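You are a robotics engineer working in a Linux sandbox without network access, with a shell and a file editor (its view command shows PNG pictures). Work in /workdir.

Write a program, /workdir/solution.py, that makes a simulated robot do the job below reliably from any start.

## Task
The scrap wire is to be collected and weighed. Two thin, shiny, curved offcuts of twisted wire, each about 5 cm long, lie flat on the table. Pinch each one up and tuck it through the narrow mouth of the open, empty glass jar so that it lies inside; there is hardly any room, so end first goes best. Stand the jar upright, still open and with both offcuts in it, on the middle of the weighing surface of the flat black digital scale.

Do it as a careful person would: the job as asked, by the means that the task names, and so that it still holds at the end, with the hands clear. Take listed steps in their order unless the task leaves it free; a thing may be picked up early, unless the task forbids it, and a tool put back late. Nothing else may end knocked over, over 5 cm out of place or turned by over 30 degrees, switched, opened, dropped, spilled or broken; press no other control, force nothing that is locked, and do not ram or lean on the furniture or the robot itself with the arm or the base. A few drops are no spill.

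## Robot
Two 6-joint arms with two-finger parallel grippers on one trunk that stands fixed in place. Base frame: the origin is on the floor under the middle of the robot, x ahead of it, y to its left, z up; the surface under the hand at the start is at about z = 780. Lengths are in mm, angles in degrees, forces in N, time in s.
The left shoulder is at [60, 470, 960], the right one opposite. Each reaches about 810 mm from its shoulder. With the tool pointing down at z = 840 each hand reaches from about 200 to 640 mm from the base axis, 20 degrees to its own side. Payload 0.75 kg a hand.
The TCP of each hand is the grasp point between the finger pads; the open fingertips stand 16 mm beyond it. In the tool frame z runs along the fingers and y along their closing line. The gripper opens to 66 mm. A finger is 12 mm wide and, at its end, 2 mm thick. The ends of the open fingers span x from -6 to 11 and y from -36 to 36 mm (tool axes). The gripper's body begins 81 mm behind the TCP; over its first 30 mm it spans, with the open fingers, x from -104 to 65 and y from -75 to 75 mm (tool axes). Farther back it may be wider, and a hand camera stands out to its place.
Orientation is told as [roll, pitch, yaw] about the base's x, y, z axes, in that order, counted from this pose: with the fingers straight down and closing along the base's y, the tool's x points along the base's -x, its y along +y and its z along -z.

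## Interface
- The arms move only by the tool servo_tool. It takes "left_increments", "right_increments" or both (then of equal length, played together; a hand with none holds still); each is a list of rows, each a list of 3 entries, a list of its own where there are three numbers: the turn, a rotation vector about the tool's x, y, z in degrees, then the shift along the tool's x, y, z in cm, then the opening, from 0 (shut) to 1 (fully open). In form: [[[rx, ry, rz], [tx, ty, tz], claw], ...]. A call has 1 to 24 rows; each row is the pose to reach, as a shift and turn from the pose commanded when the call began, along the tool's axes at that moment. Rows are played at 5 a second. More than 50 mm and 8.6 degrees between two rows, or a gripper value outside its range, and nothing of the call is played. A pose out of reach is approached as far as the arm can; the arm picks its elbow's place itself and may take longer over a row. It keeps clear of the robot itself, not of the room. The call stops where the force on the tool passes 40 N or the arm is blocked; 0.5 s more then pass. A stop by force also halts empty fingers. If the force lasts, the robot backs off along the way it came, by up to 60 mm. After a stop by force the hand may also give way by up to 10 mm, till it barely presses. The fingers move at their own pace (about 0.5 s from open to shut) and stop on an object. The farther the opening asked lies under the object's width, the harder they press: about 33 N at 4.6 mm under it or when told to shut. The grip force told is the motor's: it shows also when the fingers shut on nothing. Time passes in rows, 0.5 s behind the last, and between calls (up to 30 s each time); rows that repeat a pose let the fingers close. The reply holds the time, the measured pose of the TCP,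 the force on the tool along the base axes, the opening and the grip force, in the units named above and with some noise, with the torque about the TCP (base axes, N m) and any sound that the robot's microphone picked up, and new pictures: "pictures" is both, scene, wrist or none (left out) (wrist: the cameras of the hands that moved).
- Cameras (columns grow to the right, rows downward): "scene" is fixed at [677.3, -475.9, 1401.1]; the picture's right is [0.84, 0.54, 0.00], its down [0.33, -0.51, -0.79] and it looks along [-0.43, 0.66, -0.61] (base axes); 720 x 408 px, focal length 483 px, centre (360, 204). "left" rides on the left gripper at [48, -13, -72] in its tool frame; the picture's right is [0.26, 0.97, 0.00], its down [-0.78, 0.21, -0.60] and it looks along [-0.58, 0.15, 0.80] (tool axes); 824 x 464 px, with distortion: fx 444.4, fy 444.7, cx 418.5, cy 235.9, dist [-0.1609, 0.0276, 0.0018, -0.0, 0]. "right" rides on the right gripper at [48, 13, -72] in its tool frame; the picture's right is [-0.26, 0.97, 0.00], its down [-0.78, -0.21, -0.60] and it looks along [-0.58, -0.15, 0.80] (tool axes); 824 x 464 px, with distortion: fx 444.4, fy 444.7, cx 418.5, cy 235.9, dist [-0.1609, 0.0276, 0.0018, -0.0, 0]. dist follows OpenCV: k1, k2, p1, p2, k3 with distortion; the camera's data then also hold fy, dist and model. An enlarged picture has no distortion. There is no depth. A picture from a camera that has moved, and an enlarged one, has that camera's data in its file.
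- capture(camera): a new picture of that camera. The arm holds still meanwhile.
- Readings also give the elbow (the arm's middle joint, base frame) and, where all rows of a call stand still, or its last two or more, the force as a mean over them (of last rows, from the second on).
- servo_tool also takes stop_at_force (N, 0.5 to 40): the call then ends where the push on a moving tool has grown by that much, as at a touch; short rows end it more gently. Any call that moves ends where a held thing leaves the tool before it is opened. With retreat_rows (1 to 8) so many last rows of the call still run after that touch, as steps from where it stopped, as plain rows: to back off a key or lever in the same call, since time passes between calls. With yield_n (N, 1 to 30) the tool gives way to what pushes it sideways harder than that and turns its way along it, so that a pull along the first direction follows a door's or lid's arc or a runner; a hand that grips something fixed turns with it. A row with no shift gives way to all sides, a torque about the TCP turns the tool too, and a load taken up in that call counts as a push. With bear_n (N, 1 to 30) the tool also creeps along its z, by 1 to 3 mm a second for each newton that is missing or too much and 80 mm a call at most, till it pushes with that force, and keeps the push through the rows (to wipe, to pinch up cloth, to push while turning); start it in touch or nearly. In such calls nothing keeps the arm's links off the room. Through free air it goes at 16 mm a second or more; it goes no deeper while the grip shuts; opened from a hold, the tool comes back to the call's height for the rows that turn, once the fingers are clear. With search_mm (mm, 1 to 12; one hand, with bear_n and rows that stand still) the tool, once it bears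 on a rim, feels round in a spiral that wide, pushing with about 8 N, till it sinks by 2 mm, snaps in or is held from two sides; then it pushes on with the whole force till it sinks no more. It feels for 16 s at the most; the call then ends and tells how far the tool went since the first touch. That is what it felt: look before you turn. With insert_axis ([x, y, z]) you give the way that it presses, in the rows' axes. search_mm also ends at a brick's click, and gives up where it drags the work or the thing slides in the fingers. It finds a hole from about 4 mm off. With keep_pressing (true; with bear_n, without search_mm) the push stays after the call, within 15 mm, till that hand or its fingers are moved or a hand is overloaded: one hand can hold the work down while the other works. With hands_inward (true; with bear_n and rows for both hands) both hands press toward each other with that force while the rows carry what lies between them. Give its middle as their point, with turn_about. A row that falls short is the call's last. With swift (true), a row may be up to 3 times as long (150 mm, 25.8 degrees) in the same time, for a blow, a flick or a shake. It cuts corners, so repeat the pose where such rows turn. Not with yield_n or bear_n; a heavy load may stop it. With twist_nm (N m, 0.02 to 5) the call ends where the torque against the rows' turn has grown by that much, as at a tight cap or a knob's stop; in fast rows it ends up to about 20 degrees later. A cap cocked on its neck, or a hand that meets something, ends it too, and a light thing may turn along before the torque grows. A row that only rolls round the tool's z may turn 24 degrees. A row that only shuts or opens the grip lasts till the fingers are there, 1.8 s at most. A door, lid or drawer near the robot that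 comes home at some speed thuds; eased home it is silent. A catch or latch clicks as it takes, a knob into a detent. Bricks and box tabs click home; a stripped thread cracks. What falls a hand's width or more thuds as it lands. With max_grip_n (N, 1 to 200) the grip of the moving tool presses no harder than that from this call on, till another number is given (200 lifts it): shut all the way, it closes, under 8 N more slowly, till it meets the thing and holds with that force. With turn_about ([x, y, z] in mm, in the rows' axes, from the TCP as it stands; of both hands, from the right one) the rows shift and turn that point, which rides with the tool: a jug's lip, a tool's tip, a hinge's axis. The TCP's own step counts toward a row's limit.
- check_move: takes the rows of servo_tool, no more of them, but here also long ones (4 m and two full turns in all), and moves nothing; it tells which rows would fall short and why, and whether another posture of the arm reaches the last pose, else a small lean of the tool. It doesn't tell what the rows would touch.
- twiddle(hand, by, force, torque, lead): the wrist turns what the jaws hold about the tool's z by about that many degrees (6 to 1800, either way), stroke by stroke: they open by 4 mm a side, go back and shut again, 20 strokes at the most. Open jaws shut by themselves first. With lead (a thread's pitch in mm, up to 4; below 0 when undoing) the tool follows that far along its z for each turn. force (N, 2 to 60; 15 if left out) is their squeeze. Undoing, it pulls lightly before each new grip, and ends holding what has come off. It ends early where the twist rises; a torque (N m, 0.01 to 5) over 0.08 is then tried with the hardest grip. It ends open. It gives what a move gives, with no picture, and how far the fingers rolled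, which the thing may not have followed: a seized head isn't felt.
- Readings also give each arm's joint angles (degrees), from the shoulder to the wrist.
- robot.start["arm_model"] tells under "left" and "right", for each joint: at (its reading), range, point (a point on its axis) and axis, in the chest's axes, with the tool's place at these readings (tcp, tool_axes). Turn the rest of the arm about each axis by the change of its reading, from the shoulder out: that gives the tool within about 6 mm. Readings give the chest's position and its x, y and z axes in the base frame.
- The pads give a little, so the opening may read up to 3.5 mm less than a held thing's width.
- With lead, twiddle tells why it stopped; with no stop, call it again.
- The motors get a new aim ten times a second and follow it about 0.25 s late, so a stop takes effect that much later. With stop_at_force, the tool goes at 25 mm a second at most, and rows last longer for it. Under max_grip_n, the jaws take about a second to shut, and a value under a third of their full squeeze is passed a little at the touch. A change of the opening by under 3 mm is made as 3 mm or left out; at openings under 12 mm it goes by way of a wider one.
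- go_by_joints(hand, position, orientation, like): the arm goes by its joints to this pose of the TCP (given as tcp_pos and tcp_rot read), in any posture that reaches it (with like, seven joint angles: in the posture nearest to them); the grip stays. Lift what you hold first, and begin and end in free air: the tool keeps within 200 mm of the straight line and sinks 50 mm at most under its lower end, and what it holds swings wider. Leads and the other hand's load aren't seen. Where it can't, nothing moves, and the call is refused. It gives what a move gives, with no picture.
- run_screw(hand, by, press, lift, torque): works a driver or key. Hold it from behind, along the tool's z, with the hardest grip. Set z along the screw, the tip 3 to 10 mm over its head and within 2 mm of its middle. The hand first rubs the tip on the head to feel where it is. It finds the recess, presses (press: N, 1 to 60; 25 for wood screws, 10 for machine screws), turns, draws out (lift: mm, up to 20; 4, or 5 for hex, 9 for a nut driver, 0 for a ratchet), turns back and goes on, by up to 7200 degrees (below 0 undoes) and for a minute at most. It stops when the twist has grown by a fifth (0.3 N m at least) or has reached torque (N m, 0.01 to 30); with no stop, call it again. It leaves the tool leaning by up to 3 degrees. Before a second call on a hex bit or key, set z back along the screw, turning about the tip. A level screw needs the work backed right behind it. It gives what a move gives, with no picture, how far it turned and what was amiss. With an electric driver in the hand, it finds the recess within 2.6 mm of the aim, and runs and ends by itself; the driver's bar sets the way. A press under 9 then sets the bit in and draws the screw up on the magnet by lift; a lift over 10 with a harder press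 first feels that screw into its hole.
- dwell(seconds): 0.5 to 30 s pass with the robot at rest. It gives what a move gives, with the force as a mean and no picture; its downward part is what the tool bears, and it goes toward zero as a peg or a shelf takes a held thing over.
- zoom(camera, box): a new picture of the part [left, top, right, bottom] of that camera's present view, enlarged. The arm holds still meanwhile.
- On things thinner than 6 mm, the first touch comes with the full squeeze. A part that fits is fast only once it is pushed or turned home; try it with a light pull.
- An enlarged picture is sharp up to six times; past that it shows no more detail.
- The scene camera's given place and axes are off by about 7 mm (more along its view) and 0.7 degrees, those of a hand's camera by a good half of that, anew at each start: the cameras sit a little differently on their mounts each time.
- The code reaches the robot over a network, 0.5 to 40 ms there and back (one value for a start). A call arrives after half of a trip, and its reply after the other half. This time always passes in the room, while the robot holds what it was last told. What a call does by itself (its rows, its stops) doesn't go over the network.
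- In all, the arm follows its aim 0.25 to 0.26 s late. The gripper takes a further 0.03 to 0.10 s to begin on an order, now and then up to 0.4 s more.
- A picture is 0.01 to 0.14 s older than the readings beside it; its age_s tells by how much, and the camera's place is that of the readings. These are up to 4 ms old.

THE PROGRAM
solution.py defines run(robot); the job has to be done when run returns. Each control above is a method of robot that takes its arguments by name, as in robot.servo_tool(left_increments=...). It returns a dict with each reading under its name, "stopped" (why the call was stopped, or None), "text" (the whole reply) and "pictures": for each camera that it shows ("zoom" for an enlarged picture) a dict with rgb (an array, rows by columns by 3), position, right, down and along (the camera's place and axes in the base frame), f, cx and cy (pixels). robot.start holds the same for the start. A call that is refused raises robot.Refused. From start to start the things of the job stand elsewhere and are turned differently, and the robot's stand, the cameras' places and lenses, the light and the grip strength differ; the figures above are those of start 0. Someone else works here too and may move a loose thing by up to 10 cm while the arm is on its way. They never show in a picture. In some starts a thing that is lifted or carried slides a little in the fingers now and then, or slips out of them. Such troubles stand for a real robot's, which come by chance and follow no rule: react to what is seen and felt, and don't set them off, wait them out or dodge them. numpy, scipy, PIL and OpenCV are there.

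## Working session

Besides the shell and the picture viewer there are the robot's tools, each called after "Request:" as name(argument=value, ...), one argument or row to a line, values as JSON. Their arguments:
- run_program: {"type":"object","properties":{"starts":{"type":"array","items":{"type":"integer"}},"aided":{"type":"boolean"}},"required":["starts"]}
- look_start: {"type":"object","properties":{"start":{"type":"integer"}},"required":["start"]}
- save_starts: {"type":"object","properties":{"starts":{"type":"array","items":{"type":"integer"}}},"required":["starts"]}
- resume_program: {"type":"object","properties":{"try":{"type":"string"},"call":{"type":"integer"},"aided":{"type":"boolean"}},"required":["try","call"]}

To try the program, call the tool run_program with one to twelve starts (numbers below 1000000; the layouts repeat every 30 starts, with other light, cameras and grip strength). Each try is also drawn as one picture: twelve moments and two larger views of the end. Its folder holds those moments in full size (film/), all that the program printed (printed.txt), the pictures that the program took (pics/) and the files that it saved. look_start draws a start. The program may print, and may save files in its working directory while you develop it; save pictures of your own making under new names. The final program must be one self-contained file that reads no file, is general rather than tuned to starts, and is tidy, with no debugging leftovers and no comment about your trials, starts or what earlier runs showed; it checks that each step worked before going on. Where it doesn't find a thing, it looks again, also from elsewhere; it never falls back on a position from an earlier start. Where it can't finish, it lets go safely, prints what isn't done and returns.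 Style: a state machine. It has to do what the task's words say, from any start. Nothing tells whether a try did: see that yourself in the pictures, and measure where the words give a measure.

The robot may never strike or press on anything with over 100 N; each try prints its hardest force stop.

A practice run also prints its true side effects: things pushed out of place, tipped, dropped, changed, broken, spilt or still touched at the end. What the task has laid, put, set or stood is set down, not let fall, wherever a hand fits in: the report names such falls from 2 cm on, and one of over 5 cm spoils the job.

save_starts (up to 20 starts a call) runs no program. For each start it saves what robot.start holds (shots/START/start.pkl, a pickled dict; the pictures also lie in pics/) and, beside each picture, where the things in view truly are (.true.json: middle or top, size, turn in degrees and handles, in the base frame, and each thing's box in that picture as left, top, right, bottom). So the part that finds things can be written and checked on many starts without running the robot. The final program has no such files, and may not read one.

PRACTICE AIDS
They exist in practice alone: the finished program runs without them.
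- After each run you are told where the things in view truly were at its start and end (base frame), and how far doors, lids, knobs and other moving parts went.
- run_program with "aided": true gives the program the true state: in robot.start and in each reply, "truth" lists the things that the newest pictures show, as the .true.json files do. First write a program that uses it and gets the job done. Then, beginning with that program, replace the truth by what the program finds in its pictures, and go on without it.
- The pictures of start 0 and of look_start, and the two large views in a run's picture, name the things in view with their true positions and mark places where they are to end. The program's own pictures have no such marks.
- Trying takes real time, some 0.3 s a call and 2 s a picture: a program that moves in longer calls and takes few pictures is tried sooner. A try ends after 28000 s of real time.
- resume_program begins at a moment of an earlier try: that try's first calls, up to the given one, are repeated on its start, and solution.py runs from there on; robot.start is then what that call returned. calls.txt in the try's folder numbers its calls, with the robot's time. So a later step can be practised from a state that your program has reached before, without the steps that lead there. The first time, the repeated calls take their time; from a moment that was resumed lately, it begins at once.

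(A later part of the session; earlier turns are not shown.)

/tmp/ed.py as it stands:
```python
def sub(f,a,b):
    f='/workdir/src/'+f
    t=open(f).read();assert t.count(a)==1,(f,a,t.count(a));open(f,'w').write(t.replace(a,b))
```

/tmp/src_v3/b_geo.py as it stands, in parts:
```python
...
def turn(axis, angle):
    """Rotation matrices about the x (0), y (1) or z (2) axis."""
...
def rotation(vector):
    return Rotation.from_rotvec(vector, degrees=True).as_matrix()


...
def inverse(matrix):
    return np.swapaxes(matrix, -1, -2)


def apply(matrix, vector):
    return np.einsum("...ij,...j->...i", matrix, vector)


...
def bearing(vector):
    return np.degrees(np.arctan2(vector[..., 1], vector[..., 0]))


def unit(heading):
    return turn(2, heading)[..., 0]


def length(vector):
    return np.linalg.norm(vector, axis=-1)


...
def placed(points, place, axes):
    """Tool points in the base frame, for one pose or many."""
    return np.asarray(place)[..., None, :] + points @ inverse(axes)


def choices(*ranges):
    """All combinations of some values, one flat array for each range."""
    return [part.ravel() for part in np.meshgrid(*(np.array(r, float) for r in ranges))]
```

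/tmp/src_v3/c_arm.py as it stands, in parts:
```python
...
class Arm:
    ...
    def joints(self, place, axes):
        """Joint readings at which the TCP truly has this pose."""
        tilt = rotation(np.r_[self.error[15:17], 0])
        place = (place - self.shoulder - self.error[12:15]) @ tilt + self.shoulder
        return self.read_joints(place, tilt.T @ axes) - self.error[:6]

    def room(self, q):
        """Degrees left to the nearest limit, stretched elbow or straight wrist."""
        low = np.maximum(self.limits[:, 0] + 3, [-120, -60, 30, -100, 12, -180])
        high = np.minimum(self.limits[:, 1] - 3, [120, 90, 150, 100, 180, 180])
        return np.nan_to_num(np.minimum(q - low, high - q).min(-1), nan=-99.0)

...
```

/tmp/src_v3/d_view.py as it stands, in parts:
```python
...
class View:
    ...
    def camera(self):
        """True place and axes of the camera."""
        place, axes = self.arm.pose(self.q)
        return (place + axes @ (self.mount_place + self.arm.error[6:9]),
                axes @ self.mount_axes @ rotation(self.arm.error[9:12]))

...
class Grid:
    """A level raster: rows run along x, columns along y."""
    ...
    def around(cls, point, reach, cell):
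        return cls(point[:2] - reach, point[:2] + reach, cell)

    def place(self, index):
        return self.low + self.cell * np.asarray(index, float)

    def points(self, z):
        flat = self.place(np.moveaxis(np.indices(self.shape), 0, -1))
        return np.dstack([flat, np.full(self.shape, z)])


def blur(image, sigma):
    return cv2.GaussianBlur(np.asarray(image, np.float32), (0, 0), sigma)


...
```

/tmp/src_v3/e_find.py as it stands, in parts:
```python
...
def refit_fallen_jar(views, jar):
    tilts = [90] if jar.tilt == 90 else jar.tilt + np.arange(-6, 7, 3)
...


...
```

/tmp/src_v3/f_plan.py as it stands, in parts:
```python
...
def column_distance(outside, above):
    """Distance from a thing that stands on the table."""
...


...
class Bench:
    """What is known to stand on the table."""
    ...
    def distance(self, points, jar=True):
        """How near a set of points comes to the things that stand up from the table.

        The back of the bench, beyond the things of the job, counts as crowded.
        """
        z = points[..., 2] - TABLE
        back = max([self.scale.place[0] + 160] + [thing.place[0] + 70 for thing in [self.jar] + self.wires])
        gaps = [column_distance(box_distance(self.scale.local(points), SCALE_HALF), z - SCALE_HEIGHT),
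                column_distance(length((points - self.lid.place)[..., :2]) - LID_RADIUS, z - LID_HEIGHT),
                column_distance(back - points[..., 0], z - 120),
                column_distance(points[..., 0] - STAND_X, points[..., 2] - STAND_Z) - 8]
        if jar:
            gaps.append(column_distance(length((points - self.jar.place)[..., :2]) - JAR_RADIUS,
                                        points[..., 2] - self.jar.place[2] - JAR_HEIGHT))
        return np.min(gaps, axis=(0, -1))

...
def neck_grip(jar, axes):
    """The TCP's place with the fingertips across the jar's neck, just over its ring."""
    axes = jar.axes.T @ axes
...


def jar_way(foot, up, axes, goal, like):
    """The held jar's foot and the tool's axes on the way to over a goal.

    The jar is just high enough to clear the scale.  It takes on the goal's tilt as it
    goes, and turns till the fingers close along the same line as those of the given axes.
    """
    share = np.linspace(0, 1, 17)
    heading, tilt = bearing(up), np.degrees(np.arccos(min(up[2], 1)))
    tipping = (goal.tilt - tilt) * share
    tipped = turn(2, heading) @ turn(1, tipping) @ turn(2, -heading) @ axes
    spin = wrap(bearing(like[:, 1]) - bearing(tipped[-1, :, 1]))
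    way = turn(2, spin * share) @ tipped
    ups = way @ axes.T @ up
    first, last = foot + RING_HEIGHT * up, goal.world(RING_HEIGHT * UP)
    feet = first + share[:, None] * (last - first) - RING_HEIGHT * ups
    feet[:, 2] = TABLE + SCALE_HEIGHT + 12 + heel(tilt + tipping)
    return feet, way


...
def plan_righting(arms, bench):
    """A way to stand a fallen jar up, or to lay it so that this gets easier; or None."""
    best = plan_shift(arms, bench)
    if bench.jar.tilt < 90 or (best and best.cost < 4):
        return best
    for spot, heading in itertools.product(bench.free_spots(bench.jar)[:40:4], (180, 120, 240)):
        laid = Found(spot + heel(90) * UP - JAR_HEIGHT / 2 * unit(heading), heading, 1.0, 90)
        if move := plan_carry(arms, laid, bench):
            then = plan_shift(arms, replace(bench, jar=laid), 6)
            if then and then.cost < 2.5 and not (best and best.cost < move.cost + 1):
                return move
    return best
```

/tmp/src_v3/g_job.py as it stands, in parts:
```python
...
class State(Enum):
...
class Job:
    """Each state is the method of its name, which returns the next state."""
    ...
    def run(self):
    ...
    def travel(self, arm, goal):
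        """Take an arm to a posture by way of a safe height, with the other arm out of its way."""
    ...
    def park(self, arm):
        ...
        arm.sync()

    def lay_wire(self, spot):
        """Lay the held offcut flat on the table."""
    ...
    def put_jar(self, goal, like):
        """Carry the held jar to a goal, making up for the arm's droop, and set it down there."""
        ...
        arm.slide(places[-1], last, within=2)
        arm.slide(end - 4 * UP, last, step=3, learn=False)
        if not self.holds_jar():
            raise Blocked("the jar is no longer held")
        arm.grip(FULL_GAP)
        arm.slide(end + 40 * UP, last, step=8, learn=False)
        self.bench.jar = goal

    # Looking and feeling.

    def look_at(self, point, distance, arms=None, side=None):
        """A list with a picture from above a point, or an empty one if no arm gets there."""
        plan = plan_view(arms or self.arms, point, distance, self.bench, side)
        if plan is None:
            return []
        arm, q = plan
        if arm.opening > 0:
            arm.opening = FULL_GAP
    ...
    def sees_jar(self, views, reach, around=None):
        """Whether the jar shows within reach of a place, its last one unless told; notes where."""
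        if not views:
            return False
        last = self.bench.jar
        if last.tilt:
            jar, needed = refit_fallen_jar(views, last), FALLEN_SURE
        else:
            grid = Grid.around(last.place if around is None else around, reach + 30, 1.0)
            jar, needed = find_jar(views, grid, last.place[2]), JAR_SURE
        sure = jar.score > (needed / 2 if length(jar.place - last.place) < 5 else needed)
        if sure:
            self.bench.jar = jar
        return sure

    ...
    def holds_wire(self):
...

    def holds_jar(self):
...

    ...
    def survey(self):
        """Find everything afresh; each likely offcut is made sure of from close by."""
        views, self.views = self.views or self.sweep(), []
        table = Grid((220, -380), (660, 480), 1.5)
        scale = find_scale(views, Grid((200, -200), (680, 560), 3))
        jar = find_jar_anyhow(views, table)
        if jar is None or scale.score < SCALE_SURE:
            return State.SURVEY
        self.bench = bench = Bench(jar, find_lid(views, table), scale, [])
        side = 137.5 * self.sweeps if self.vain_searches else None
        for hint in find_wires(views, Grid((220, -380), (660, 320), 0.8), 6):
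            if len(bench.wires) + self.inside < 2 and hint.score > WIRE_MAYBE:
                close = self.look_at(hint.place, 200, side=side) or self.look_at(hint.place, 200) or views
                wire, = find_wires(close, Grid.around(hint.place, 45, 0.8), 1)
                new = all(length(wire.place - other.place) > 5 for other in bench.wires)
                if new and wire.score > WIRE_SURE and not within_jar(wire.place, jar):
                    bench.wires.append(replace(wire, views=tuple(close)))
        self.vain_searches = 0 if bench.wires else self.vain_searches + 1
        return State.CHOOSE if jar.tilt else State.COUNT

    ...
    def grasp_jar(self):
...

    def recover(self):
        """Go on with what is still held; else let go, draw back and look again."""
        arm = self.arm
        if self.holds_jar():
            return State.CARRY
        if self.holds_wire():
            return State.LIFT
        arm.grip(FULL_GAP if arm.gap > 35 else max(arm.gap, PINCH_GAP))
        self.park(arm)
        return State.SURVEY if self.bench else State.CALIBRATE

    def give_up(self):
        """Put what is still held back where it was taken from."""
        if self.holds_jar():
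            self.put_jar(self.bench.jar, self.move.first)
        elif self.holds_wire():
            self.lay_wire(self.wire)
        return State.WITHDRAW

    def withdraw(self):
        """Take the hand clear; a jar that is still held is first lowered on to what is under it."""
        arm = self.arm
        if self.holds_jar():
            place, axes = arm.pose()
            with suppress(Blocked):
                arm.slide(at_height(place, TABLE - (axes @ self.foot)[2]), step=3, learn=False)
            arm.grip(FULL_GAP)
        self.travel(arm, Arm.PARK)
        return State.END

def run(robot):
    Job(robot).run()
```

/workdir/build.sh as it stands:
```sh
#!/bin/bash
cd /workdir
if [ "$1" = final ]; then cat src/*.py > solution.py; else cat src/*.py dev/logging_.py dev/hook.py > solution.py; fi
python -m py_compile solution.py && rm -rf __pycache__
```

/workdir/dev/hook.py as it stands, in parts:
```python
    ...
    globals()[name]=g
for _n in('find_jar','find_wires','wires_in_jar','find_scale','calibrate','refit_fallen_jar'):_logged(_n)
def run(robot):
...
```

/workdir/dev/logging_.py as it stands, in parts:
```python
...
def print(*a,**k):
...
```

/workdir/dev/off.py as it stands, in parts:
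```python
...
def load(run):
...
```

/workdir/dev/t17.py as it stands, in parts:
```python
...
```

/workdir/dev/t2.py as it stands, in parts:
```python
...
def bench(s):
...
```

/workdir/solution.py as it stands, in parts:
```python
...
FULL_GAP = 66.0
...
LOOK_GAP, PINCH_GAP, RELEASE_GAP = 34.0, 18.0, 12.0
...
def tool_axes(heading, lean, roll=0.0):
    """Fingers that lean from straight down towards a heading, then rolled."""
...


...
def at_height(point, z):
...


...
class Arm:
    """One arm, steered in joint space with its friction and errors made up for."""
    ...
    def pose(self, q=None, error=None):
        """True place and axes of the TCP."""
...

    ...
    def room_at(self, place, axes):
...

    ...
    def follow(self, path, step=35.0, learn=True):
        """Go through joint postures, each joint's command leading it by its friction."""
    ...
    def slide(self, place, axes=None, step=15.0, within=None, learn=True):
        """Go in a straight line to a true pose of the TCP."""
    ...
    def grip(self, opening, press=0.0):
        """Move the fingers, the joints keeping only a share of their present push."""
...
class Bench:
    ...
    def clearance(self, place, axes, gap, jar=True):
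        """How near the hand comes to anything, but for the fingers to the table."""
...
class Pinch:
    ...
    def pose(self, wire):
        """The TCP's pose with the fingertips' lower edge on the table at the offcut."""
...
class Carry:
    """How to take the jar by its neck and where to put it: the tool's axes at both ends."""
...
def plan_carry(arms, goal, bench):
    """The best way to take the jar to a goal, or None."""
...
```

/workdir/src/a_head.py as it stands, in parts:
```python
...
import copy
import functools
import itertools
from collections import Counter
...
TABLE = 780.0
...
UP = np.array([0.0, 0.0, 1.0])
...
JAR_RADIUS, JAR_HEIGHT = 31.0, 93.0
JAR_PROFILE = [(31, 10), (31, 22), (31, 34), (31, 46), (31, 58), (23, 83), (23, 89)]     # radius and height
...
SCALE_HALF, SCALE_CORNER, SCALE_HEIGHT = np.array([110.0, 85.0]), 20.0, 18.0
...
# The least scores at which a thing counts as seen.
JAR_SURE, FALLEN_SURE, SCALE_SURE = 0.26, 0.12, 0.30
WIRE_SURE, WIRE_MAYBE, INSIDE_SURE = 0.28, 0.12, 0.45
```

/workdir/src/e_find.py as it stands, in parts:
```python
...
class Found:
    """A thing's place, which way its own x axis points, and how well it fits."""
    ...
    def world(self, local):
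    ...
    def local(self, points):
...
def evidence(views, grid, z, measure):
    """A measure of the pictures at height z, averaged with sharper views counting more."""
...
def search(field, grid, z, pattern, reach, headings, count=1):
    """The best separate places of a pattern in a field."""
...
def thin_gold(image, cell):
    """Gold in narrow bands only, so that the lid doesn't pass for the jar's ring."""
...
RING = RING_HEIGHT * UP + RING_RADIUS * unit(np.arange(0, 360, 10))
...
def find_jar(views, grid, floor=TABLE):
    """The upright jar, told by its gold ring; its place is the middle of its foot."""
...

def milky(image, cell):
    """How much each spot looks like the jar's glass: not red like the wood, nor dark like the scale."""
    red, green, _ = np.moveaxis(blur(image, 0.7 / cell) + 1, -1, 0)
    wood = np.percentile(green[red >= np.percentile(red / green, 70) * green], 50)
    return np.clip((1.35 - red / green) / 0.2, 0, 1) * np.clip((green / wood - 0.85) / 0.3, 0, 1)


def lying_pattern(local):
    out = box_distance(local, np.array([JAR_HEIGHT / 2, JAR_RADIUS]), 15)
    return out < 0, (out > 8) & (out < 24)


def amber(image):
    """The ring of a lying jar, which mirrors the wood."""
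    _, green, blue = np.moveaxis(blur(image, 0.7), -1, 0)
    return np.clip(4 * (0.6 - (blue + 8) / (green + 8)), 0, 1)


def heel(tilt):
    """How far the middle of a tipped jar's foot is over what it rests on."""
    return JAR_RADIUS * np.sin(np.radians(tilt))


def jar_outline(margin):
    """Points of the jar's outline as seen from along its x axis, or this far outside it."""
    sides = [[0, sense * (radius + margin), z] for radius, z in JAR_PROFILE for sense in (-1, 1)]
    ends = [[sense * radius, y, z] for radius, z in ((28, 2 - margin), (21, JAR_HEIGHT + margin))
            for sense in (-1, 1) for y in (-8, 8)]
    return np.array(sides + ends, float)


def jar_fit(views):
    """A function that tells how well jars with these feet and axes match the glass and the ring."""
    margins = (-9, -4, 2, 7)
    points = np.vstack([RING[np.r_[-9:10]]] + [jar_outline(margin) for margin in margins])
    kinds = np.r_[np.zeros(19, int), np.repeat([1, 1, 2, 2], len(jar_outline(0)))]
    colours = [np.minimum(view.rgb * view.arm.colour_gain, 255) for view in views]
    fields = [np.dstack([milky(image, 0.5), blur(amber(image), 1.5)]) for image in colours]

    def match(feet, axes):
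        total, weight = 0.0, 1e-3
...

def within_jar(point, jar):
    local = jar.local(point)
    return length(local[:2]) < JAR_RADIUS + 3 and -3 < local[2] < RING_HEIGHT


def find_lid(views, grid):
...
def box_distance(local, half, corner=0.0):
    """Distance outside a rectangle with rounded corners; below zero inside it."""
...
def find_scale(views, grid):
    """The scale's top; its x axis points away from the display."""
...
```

```bash
cd /workdir && python - <<'E'
exec(open('/tmp/ed.py').read())
s=open('src/e_find.py').read()
a=s.index('def milky(');b=s.index('def within_jar(')
new='''def milky(image, cell):
    """How much each spot looks like the jar's glass: not red like the wood, nor dark like the scale."""
    red, green, _ = np.moveaxis(blur(image, 0.7 / cell) + 1, -1, 0)
    wood = np.median(green[red / green >= np.percentile(red / green, 70)])
    return np.clip((1.35 - red / green) / 0.2, 0, 1) * np.clip((green / wood - 0.85) / 0.3, 0, 1)


def amber(image, cell):
    """The ring of a fallen jar, which mirrors the wood in places."""
    _, green, blue = np.moveaxis(blur(image, 0.3 / cell) + 8, -1, 0)
    return np.maximum(np.clip(5 * (0.66 - blue / green), 0, 1), thin_gold(image, cell))


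def lying_pattern(local):
    out = box_distance(local, np.array([JAR_HEIGHT / 2, JAR_RADIUS]), 15)
    return out < 0, (out > 8) & (out < 24)


def heel(tilt):
    """How far the middle of a tipped jar's foot is over what it rests on."""
    return JAR_RADIUS * np.sin(np.radians(tilt))


def jar_outline(margin):
    """Points this far outside the jar's outline, as it is seen from along its own x axis."""
    sides = [[0, sense * (radius + margin), z] for radius, z in JAR_PROFILE for sense in (-1, 1)]
    ends = [[sense * radius, y, z] for radius, z in ((28, 2 - margin), (21, JAR_HEIGHT + margin))
            for sense in (-1, 1) for y in (-8, 8)]
    return np.array(sides + ends, float)


def jar_judge(views):
    """A function that scores poses of the jar by its outline and the near half of its ring."""
    parts = [RING[np.r_[-9:10]]] + [np.vstack([jar_outline(m), jar_outline(m + 5)]) for m in (-9, 2)]
    kinds = np.repeat(np.eye(3), [len(part) for part in parts], axis=0)
    images = [np.minimum(view.rgb * view.arm.colour_gain, 255) for view in views]
    fields = [np.dstack([blur(amber(image, 0.5), 1.2)] + 2 * [milky(image, 0.5)]) for image in images]

    def judge(feet, axes):
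        total, weight = 0.0, 1e-3
        for view, field in zip(views, fields):
            sight = view.camera()[0] - feet
            facing = axes @ turn(2, bearing(apply(inverse(axes), sight)))
            pixels, seen = view.pixels(placed(np.vstack(parts), feet, facing))
            share = (seen * (250 / length(sight)[:, None])**2)[..., None] * kinds
            total += (share * cv2.remap(field, pixels, None, cv2.INTER_LINEAR)).sum(1)
            weight += share.sum(1)
        ring, inside, outside = (total / weight).T
        judge.parts = total / weight
        return inside - outside + np.sqrt(ring)
    return judge


def settle_jar(judge, jar):
    """The best pose of the jar near a first guess."""
    nudges = np.transpose(choices(*[(-1, 0, 1)] * 5))
    middle = JAR_HEIGHT / 2 * UP
    for step in (12, 8, 6, 4, 3, 2, 1.5, 1, 0.7):
        axes = jar.axes @ rotation(step * nudges[:, [3, 4, 0]] * [1, 1, 0])
        feet = jar.world(middle) + step * nudges[:, :3] * [1, 1, 0.5] - axes @ middle
        scores = judge(feet, axes)
        best = scores.argmax()
        jar = Found(feet[best], bearing(axes[best, :, 2]), scores[best], tilt_of(axes[best, :, 2]))
    jar.parts = judge.parts[best]
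    return jar


def find_fallen_jar(views, grid, standing):
    """The best fit of a jar that lies somewhere, or leans where one seems to stand."""
    z = TABLE + JAR_RADIUS + 4
    blob, = search(evidence(views, grid, z, milky), grid, z, lying_pattern, 75, range(0, 180, 15))
    guesses = [Found(blob.place - JAR_HEIGHT / 2 * unit(heading), heading, 0.0, 90)
               for heading in (blob.heading, blob.heading + 180)]
    judge = jar_judge(views)
    return [settle_jar(judge, guess) for guess in guesses + [standing]]


'''
open('src/e_find.py','w').write(s[:a]+new+s[b:])
sub('b_geo.py',"def unit(",'''def tilt_of(way):
    """How far a unit vector is from straight up."""
    return np.degrees(np.arccos(np.clip(way[..., 2], -1, 1)))


def unit(''')
E
export OMP_NUM_THREADS=1 OPENBLAS_NUM_THREADS=1; python dev/t17.py; python dev/t17.py all | cut -c1-150
```

```text
ly_94.pkl 1 st 0.06 best [413.  29. 810.] mid [373.  51. 810.] h 151 t 90 s 1.53 [0.56 0.95 0.17] all [1.53 0.91 0.72] 6s
ly_94.pkl 2 st 0.04 best [414.  30. 810.] mid [373.  51. 810.] h 152 t 90 s 1.55 [0.61 0.94 0.17] all [1.55 0.9  0.72] 5s
ly_29.pkl 1 st 0.07 best [496. 126. 811.] mid [494.  80. 810.] h -93 t 91 s 1.35 [0.39 0.89 0.16] all [0.84 1.35 0.55] 5s
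ly_63.pkl 1 st 0.09 best [554. 131. 811.] mid [553.  85. 810.] h -92 t 91 s 1.34 [0.43 0.84 0.16] all [0.74 1.34 0.56] 6s
ly_63.pkl 2 st 0.08 best [555. 130. 812.] mid [553.  84. 810.] h -93 t 92 s 1.38 [0.47 0.86 0.17] all [0.77 1.38 0.67] 5s
ly_63.pkl 3 st 0.09 best [554. 131. 812.] mid [553.  85. 811.] h -92 t 91 s 1.36 [0.44 0.86 0.16] all [0.77 1.36 0.52] 5s
ly_42.pkl 1 st 0.06 best [428. 136. 811.] mid [434.  90. 811.] h -83 t 90 s 1.30 [0.43 0.84 0.19] all [0.81 1.3  0.67] 5s
ly_42.pkl 2 st 0.05 best [429. 136. 810.] mid [434.  90. 810.] h -83 t 90 s 1.28 [0.43 0.82 0.19] all [0.77 1.28 0.74] 5s
ly_42.pkl 3 st 0.06 best [428. 136. 812.] mid [433.  90. 811.] h -83 t 91 s 1.33 [0.45 0.83 0.18] all [0.81 1.33 0.76] 3s
sw_0.pkl 0 st 0.57 best [512. 109. 780.] mid [511. 107. 826.] h -109 t 2 s 1.23 [0.71 0.61 0.21] all [0.61 0.54 1.23] 5s
sw_1.pkl 0 st 0.62 best [476.  61. 780.] mid [477.  60. 826.] h -39 t 2 s 1.34 [0.81 0.61 0.18] all [0.69 0.74 1.34] 5s
sw_103.pkl 0 st 0.47 best [515.  82. 780.] mid [515.  82. 826.] h -36 t 1 s 1.28 [0.64 0.82 0.34] all [0.58 0.51 1.28] 6s
sw_104.pkl 0 st 0.67 best [479. 115. 780.] mid [479. 115. 826.] h -59 t 1 s 1.37 [0.78 0.71 0.23] all [0.87 0.77 1.37] 5s
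sw_106.pkl 0 st 0.53 best [472. -49. 780.] mid [472. -49. 826.] h 1 t 1 s 1.33 [0.74 0.71 0.24] all [0.63 0.57 1.33] 5s
sw_108.pkl 0 st 0.46 best [512.  88. 780.] mid [513.  89. 826.] h 45 t 2 s 1.09 [0.58 0.53 0.2 ] all [0.46 0.38 1.09] 5s
sw_109.pkl 0 st 0.66 best [431.  28. 780.] mid [432.  27. 826.] h -73 t 2 s 1.32 [0.79 0.56 0.13] all [0.62 0.56 1.32] 5s
sw_110.pkl 0 st 0.59 best [467. 110. 780.] mid [468. 110. 826.] h -55 t 1 s 1.21 [0.73 0.6  0.24] all [0.66 0.57 1.21] 5s
sw_112.pkl 0 st 0.60 best [410.  73. 780.] mid [408.  71. 826.] h -145 t 3 s 1.24 [0.77 0.53 0.17] all [0.77 0.65 1.24] 5s
sw_113.pkl 0 st 0.51 best [531.  41. 781.] mid [530.  39. 827.] h -137 t 3 s 1.10 [0.57 0.62 0.28] all [0.84 0.71 1.1 ] 5s
sw_114.pkl 0 st 0.51 best [504.  93. 780.] mid [503.  90. 826.] h -101 t 4 s 1.18 [0.65 0.56 0.18] all [0.56 0.39 1.18] 5s
sw_115.pkl 0 st 0.47 best [436.  19. 779.] mid [436.  18. 825.] h -89 t 1 s 1.24 [0.61 0.8  0.35] all [0.77 0.86 1.24] 5s
sw_116.pkl 0 st 0.35 best [517.  -5. 781.] mid [514.  -7. 827.] h -129 t 5 s 1.01 [0.47 0.58 0.25] all [0.64 0.59 1.01] 5s
sw_2.pkl 0 st 0.52 best [521.  37. 780.] mid [521.  35. 826.] h -90 t 2 s 1.19 [0.69 0.56 0.2 ] all [0.87 0.63 1.19] 5s
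sw_3.pkl 0 st 0.63 best [400.  46. 780.] mid [400.  46. 826.] h 0 t 0 s 1.26 [0.77 0.53 0.15] all [0.42 0.44 1.26] 5s
sw_33.pkl 0 st 0.60 best [400.  49. 780.] mid [400.  48. 826.] h -45 t 1 s 1.29 [0.73 0.67 0.23] all [0.8  0.74 1.29] 5s
sw_36.pkl 0 st 0.55 best [379. 106. 781.] mid [377. 103. 827.] h -139 t 4 s 1.31 [0.74 0.69 0.24] all [0.73 0.79 1.31] 5s
sw_37.pkl 0 st 0.64 best [407.  12. 780.] mid [407.  12. 826.] h 0 t 0 s 1.27 [0.78 0.53 0.14] all [0.69 0.58 1.27] 5s
sw_39.pkl 0 st 0.62 best [449. 104. 781.] mid [450. 105. 827.] h 31 t 1 s 1.31 [0.77 0.66 0.23] all [0.87 0.8  1.31] 5s
sw_42.pkl 0 st 0.63 best [416. 100. 781.] mid [414.  97. 827.] h -117 t 4 s 1.29 [0.8  0.59 0.18] all [0.75 0.72 1.29] 5s
sw_45.pkl 0 st 0.61 best [434. 154. 781.] mid [434. 150. 827.] h -90 t 5 s 1.24 [0.74 0.63 0.26] all [0.36 0.65 1.24] 5s
sw_5.pkl 0 st 0.56 best [460.  59. 780.] mid [460.  59. 826.] h 90 t 0 s 1.39 [0.75 0.81 0.29] all [0.68 0.77 1.39] 5s
sw_51.pkl 0 st 0.63 best [443. 101. 780.] mid [443. 102. 826.] h 90 t 1 s 1.35 [0.8  0.74 0.28] all [0.64 0.54 1.35] 5s
sw_57.pkl 0 st 0.55 best [453.  52. 780.] mid [453.  52. 826.] h -91 t 1 s 1.21 [0.69 0.54 0.16] all [0.72 0.69 1.21] 5s
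sw_6.pkl 0 st 0.59 best [375. 101. 780.] mid [375. 102. 826.] h 135 t 1 s 1.41 [0.77 0.77 0.25] all [0.59 0.86 1.41] 5s
sw_63.pkl 0 st 0.74 best [402.  53. 781.] mid [402.  50. 827.] h -90 t 4 s 1.28 [0.81 0.49 0.1 ] all [0.36 0.52 1.28] 5s
sw_66.pkl 0 st 0.56 best [378. 102. 781.] mid [376. 101. 827.] h -153 t 2 s 1.37 [0.74 0.76 0.26] all [0.83 0.76 1.37] 5s
sw_70.pkl 0 st 0.66 best [403.  88. 781.] mid [405.  90. 827.] h 45 t 2 s 1.26 [0.79 0.54 0.16] all [0.38 0.42 1.26] 5s
sw_75.pkl 0 st 0.63 best [433. 143. 780.] mid [433. 144. 826.] h 71 t 2 s 1.35 [0.81 0.67 0.22] all [0.55 0.6  1.35] 5s
sw_8.pkl 0 st 0.66 best [321.  71. 781.] mid [323.  70. 827.] h -29 t 3 s 1.31 [0.75 0.55 0.1 ] all [0.62 0.57 1.31] 5s
sw_81.pkl 0 st 0.59 best [443. 101. 780.] mid [443. 102. 826.] h 90 t 1 s 1.22 [0.77 0.59 0.25] all [0.63 0.58 1.22] 5s
sw_87.pkl 0 st 0.54 best [449.  53. 780.] mid [450.  52. 826.] h -35 t 2 s 1.29 [0.7  0.81 0.36] all [0.78 0.68 1.29] 5s
sw_9.pkl 0 st 0.58 best [451. 107. 780.] mid [451. 106. 826.] h -90 t 1 s 1.35 [0.76 0.78 0.3 ] all [0.74 0.83 1.35] 3s
sw_94.pkl 0 st 0.55 best [472.  45. 780.] mid [472.  46. 826.] h 95 t 1 s 1.30 [0.69 0.84 0.37] all [0.68 0.75 1.3 ] 2s
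```

```bash
cd /workdir && python - <<'E'
exec(open('/tmp/ed.py').read())
sub('e_find.py',"        judge.parts = total / weight\n","")
sub('e_find.py',"    jar.parts = judge.parts[best]\n","")
sub('e_find.py',"""    return [settle_jar(judge, guess) for guess in guesses + [standing]]
""","""    return max((settle_jar(judge, guess) for guess in guesses + [standing]), key=lambda jar: jar.score)


def find_jar_anyhow(views, grid, scale):
    \"\"\"The jar standing, leaning or lying on the table or the scale, or None.\"\"\"
    floors = (TABLE, TABLE + SCALE_HEIGHT)
    standing = max((find_jar(views, grid, floor) for floor in floors), key=lambda jar: jar.score)
    if standing.score < 1.7 * JAR_SURE:
        fallen = find_fallen_jar(views, Grid((250, -280), scale.place[:2] + [150, 170], 2.5), standing)
        if fallen.tilt > 11 and fallen.score > FALLEN_SURE:
            return fallen
    return standing if standing.score > JAR_SURE else None
""")
sub('a_head.py',"0.26, 0.12, 0.30","0.26, 1.05, 0.30")
sub('a_head.py',"import functools\n","")
sub('g_job.py',"find_jar_anyhow(views, table)","find_jar_anyhow(views, table, scale)")
sub('g_job.py',"""        if last.tilt:
            jar, needed = refit_fallen_jar(views, last), FALLEN_SURE
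        else:
            grid = Grid.around(last.place if around is None else around, reach + 30, 1.0)
            jar, needed = find_jar(views, grid, last.place[2]), JAR_SURE
        sure = jar.score > (needed / 2 if length(jar.place - last.place) < 5 else needed)
""","""        if last.tilt:
            return jar_judge(views)(last.place[None], last.axes[None])[0] > FALLEN_SURE / 2
        grid = Grid.around(last.place if around is None else around, reach + 30, 1.0)
        jar = find_jar(views, grid, last.place[2])
        sure = jar.score > (JAR_SURE / 2 if length(jar.place - last.place) < 5 else JAR_SURE)
""")
sub('f_plan.py',"""            gaps.append(column_distance(length((points - self.jar.place)[..., :2]) - JAR_RADIUS,
                                        points[..., 2] - self.jar.place[2] - JAR_HEIGHT))
""","""            local = self.jar.local(points)
            gaps.append(column_distance(length(local[..., :2]) - JAR_RADIUS,
                                        np.abs(local[..., 2] - JAR_HEIGHT / 2) - JAR_HEIGHT / 2))
""")
sub('f_plan.py',"heading, tilt = bearing(up), np.degrees(np.arccos(min(up[2], 1)))","heading, tilt = bearing(up), tilt_of(up)")
sub('f_plan.py',"if bench.jar.tilt < 90 or","if bench.jar.tilt < 60 or")
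E
sed -i "s/'refit_fallen_jar'/'find_fallen_jar'/" dev/hook.py
cat > dev/t21.py <<'E'
exec(open('/workdir/dev/off.py').read())
A,V,D=load('/tmp/ly_29.pkl');W=V[14:28];arms=list(A.values())
sc=find_scale(W,Grid((200,-200),(680,560),3));j=find_jar_anyhow(W,Grid((220,-380),(660,480),1.5),sc);print(j.place,j.heading,j.tilt,j.score)
J=jar_judge([V[28]])
for d in([0,0,0],[3,0,0],[6,0,0],[10,0,0],[-6,0,0],[-10,0,0],[0,5,0],[0,10,0],[0,-5,0],[0,-10,0],[20,0,0],[0,20,0]):print(d,J((j.place+d)[None],j.axes[None]).round(2))
b=Bench(j,find_lid(W,Grid((220,-380),(660,480),1.5)),sc,[])
m=plan_righting(arms,b);print(m.arm.side,m.goal,m.cost,tilt_of(-m.first[:,2]),bearing(m.first[:,2]),tilt_of(-m.last[:,2]),bearing(m.last[:,2]))
st=neck_grip(j,m.first)
feet,way=jar_way(j.place,j.axes[:,2],m.first,m.goal,m.last);pl=feet+way@m.first.T@(st-j.place)
q=m.arm.joints(pl,way);print(np.c_[q,m.arm.room(q),pl,tilt_of(-way[:,:,2])].round());print(m.arm.limits.T)
E
python dev/t21.py; grep -n -B3 -A3 'Trouble in CARRY: out' runs/015_start29/log.txt | head -12 | cut -c1-200
```

```text
[496.09532945 126.42565748 810.66544313] -93.19967056138265 90.51190225268236 1.352851529928321
[0, 0, 0] [1.6]
[3, 0, 0] [1.39]
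[6, 0, 0] [1.04]
[10, 0, 0] [0.67]
[-6, 0, 0] [0.98]
[-10, 0, 0] [0.65]
[0, 5, 0] [0.88]
[0, 10, 0] [0.84]
[0, -5, 0] [1.21]
[0, -10, 0] [0.72]
[20, 0, 0] [0.43]
[0, 20, 0] [0.7]
right Found(place=array([380., -20., 780.]), heading=0.0, score=1.0, tilt=0.0, views=()) 3.158330251778733 42.76289266846008 69.82181928993714 50.0 24.580502424168298
[[ 44.  47.  67.  36.  28. 106.  16. 489.  31. 846.  43.]
 [ 44.  48.  62.  28.  38. 107.  19. 484.  28. 855.  37.]
 [ 45.  49.  56.  23.  48. 107.  18. 479.  24. 864.  32.]
 [ 45.  50.  50.  18.  56. 105.  17. 473.  21. 872.  27.]
 [ 46.  52.  44.  14.  64. 102.  14. 468.  18. 880.  22.]
 [ 48.  53.  39.   9.  71.  98.   9. 461.  15. 887.  17.]
 [ 49.  54.  36.   5.  75.  94.   6. 455.  13. 893.  14.]
 [ 51.  53.  36.   0.  77.  89.   6. 448.  10. 899.  12.]
 [ 53.  51.  39.  -4.  77.  84.   9. 441.   8. 903.  12.]
 [ 55.  48.  45.  -9.  74.  80.  15. 433.   5. 907.  15.]
 [ 57.  44.  52. -14.  69.  77.  22. 425.   2. 910.  19.]
 [ 59.  41.  60. -20.  64.  75.  26. 417.  -1. 911.  24.]
 [ 61.  37.  68. -26.  57.  74.  30. 409.  -5. 912.  29.]
 [ 62.  33.  77. -33.  51.  75.  34. 400.  -9. 912.  34.]
 [ 64.  30.  85. -42.  43.  78.  31. 391. -13. 911.  39.]
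 [ 65.  27.  94. -53.  36.  84.  24. 383. -18. 908.  45.]
 [ 66.  24. 102. -70.  30.  95.  18. 374. -23. 905.  50.]]
[[-175. -104.    2. -175. -105. -175.]
 [ 175.   70.  178.  175.  126.  175.]]
274-    r 1 tcp [493.3  30.1 813.4] q [ 44.   51.4  66.1  38.3  26.9 102.3] lead [ 0.1 -1.2 -0.5 -0.3  0.   0.4] gap 66.0 F [-5. -5.  0.] t 402.1
275-    r 4 tcp [493.4  30.1 813.5] q [ 44.   51.4  66.1  38.2  27.  102.3] lead [ 0.1 -1.2 -0.4 -0.3  0.   0.3] gap 46.0 F [-5. -5.  0.] t 403.6
276-== carry inside 2
277:Trouble in CARRY: out of reach
278-== recover inside 2
279-== carry inside 2
280:Trouble in CARRY: out of reach
281-== recover inside 2
282-== carry inside 2
283:Trouble in CARRY: out of reach
284-== recover inside 2
285-== carry inside 2
```

```bash
cd /workdir && python - <<'E'
exec(open('/tmp/ed.py').read())
sub('g_job.py',"> FALLEN_SURE / 2","> 0.8 * FALLEN_SURE")
s=open('src/g_job.py').read()
a=s.index('    def recover(self):');b=s.index('def run(robot)')
new='''    def recover(self):
        """Go on with a held offcut and put a held jar back; else let go, draw back and look again."""
        arm = self.arm
        if self.holds_wire():
            return State.LIFT
        if self.holds_jar() and self.move.goal is not self.bench.jar:
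            self.move = replace(self.move, goal=self.bench.jar, last=self.move.first)
            return State.CARRY
        self.let_go()
        self.park(arm)
        return State.SURVEY if self.bench else State.CALIBRATE

    def give_up(self):
        """Put what is still held back where it was taken from."""
        if self.holds_jar():
            self.put_jar(self.bench.jar, self.move.first)
        elif self.holds_wire():
            self.lay_wire(self.wire)
        return State.WITHDRAW

    def withdraw(self):
        if self.holds_jar():
            self.let_go()
        self.travel(self.arm, Arm.PARK)
        return State.END


'''
open('src/g_job.py','w').write(s[:a]+new+s[b:])
sub('g_job.py',"""    # Looking and feeling.
""",'''    def let_go(self):
        """Open the fingers; a jar that is still held is first lowered on to what is under it."""
        arm = self.arm
        if self.holds_jar():
            place, axes = arm.pose()
            floor = TABLE + heel(tilt_of(axes @ self.up))
            with suppress(Blocked):
                arm.slide(at_height(place, floor - (axes @ self.foot)[2]), step=3, learn=False)
        arm.grip(FULL_GAP if arm.gap > 35 else max(arm.gap, PINCH_GAP))

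    # Looking and feeling.
''')
E
cat > dev/sab.py <<'E'

_cs=Job.check_scale;_done=[]
def _sab(self):
    if _done:return _cs(self)
    _done.append(1);rng=np.random.default_rng(int(abs(sum(self.robot.start['left_tcp_pos'])*1000+self.arms[0].error[0]*1e6)));b=self.bench
    mode=_MODE if _MODE is not None else rng.integers(3)
    if mode<2:
        for k in range(40):
            goal=Found(b.scale.world([rng.uniform(-60,60),-85-(rng.uniform(4,12) if mode else rng.uniform(15,25)),3]),0.0,1.0)
            move=plan_carry(self.arms,goal,b)
            if move and move.cost<4:break
        print('SAB edge',b.scale.local(goal.place).round());self.move=move
        r=self.grasp_jar()
        if r is not State.CARRY:return r
        self.put_jar(move.goal,move.last);self.park(self.arm)
        return State.SURVEY
    for k in range(4000):
        if k%40==0:h=rng.uniform(0,360)
        arm=self.arms[rng.integers(2)];first=tool_axes(h+180*rng.integers(2),rng.uniform(5,50),180*rng.integers(2))
        p0=neck_grip(b.jar,first);pv=b.jar.place+31*unit(h);R=turn(2,h)@turn(1,np.linspace(0,46,10))@turn(2,-h)
        pl=pv+R@(p0-pv)+3*UP;ax=R@first;q=arm.joints(pl,ax);top=b.jar.place+124*unit(h)
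        if top[0]>b.scale.place[0]+110 or top[0]<280 or length(top-b.lid.place)<60:continue
        if min(arm.room(q).min(),arm.room_at(p0+45*UP,first),arm.room_at(pl[-1]+45*UP,ax[-1]))>5 and b.clearance(pl,ax,66,False).min()>15:break
    else:return _cs(self)
    print('SAB tip',round(h));self.move=Carry(arm,b.jar,first,first)
    r=self.grasp_jar()
    if r is not State.CARRY:return r
    arm.follow(q,learn=False);arm.grip(FULL_GAP);self.park(self.arm)
    return State.SURVEY
Job.check_scale=_sab
_MODE=None
E
./build.sh && cat dev/sab.py >> solution.py && python -m py_compile solution.py && rm -rf __pycache__
```

```text
(no output)
```

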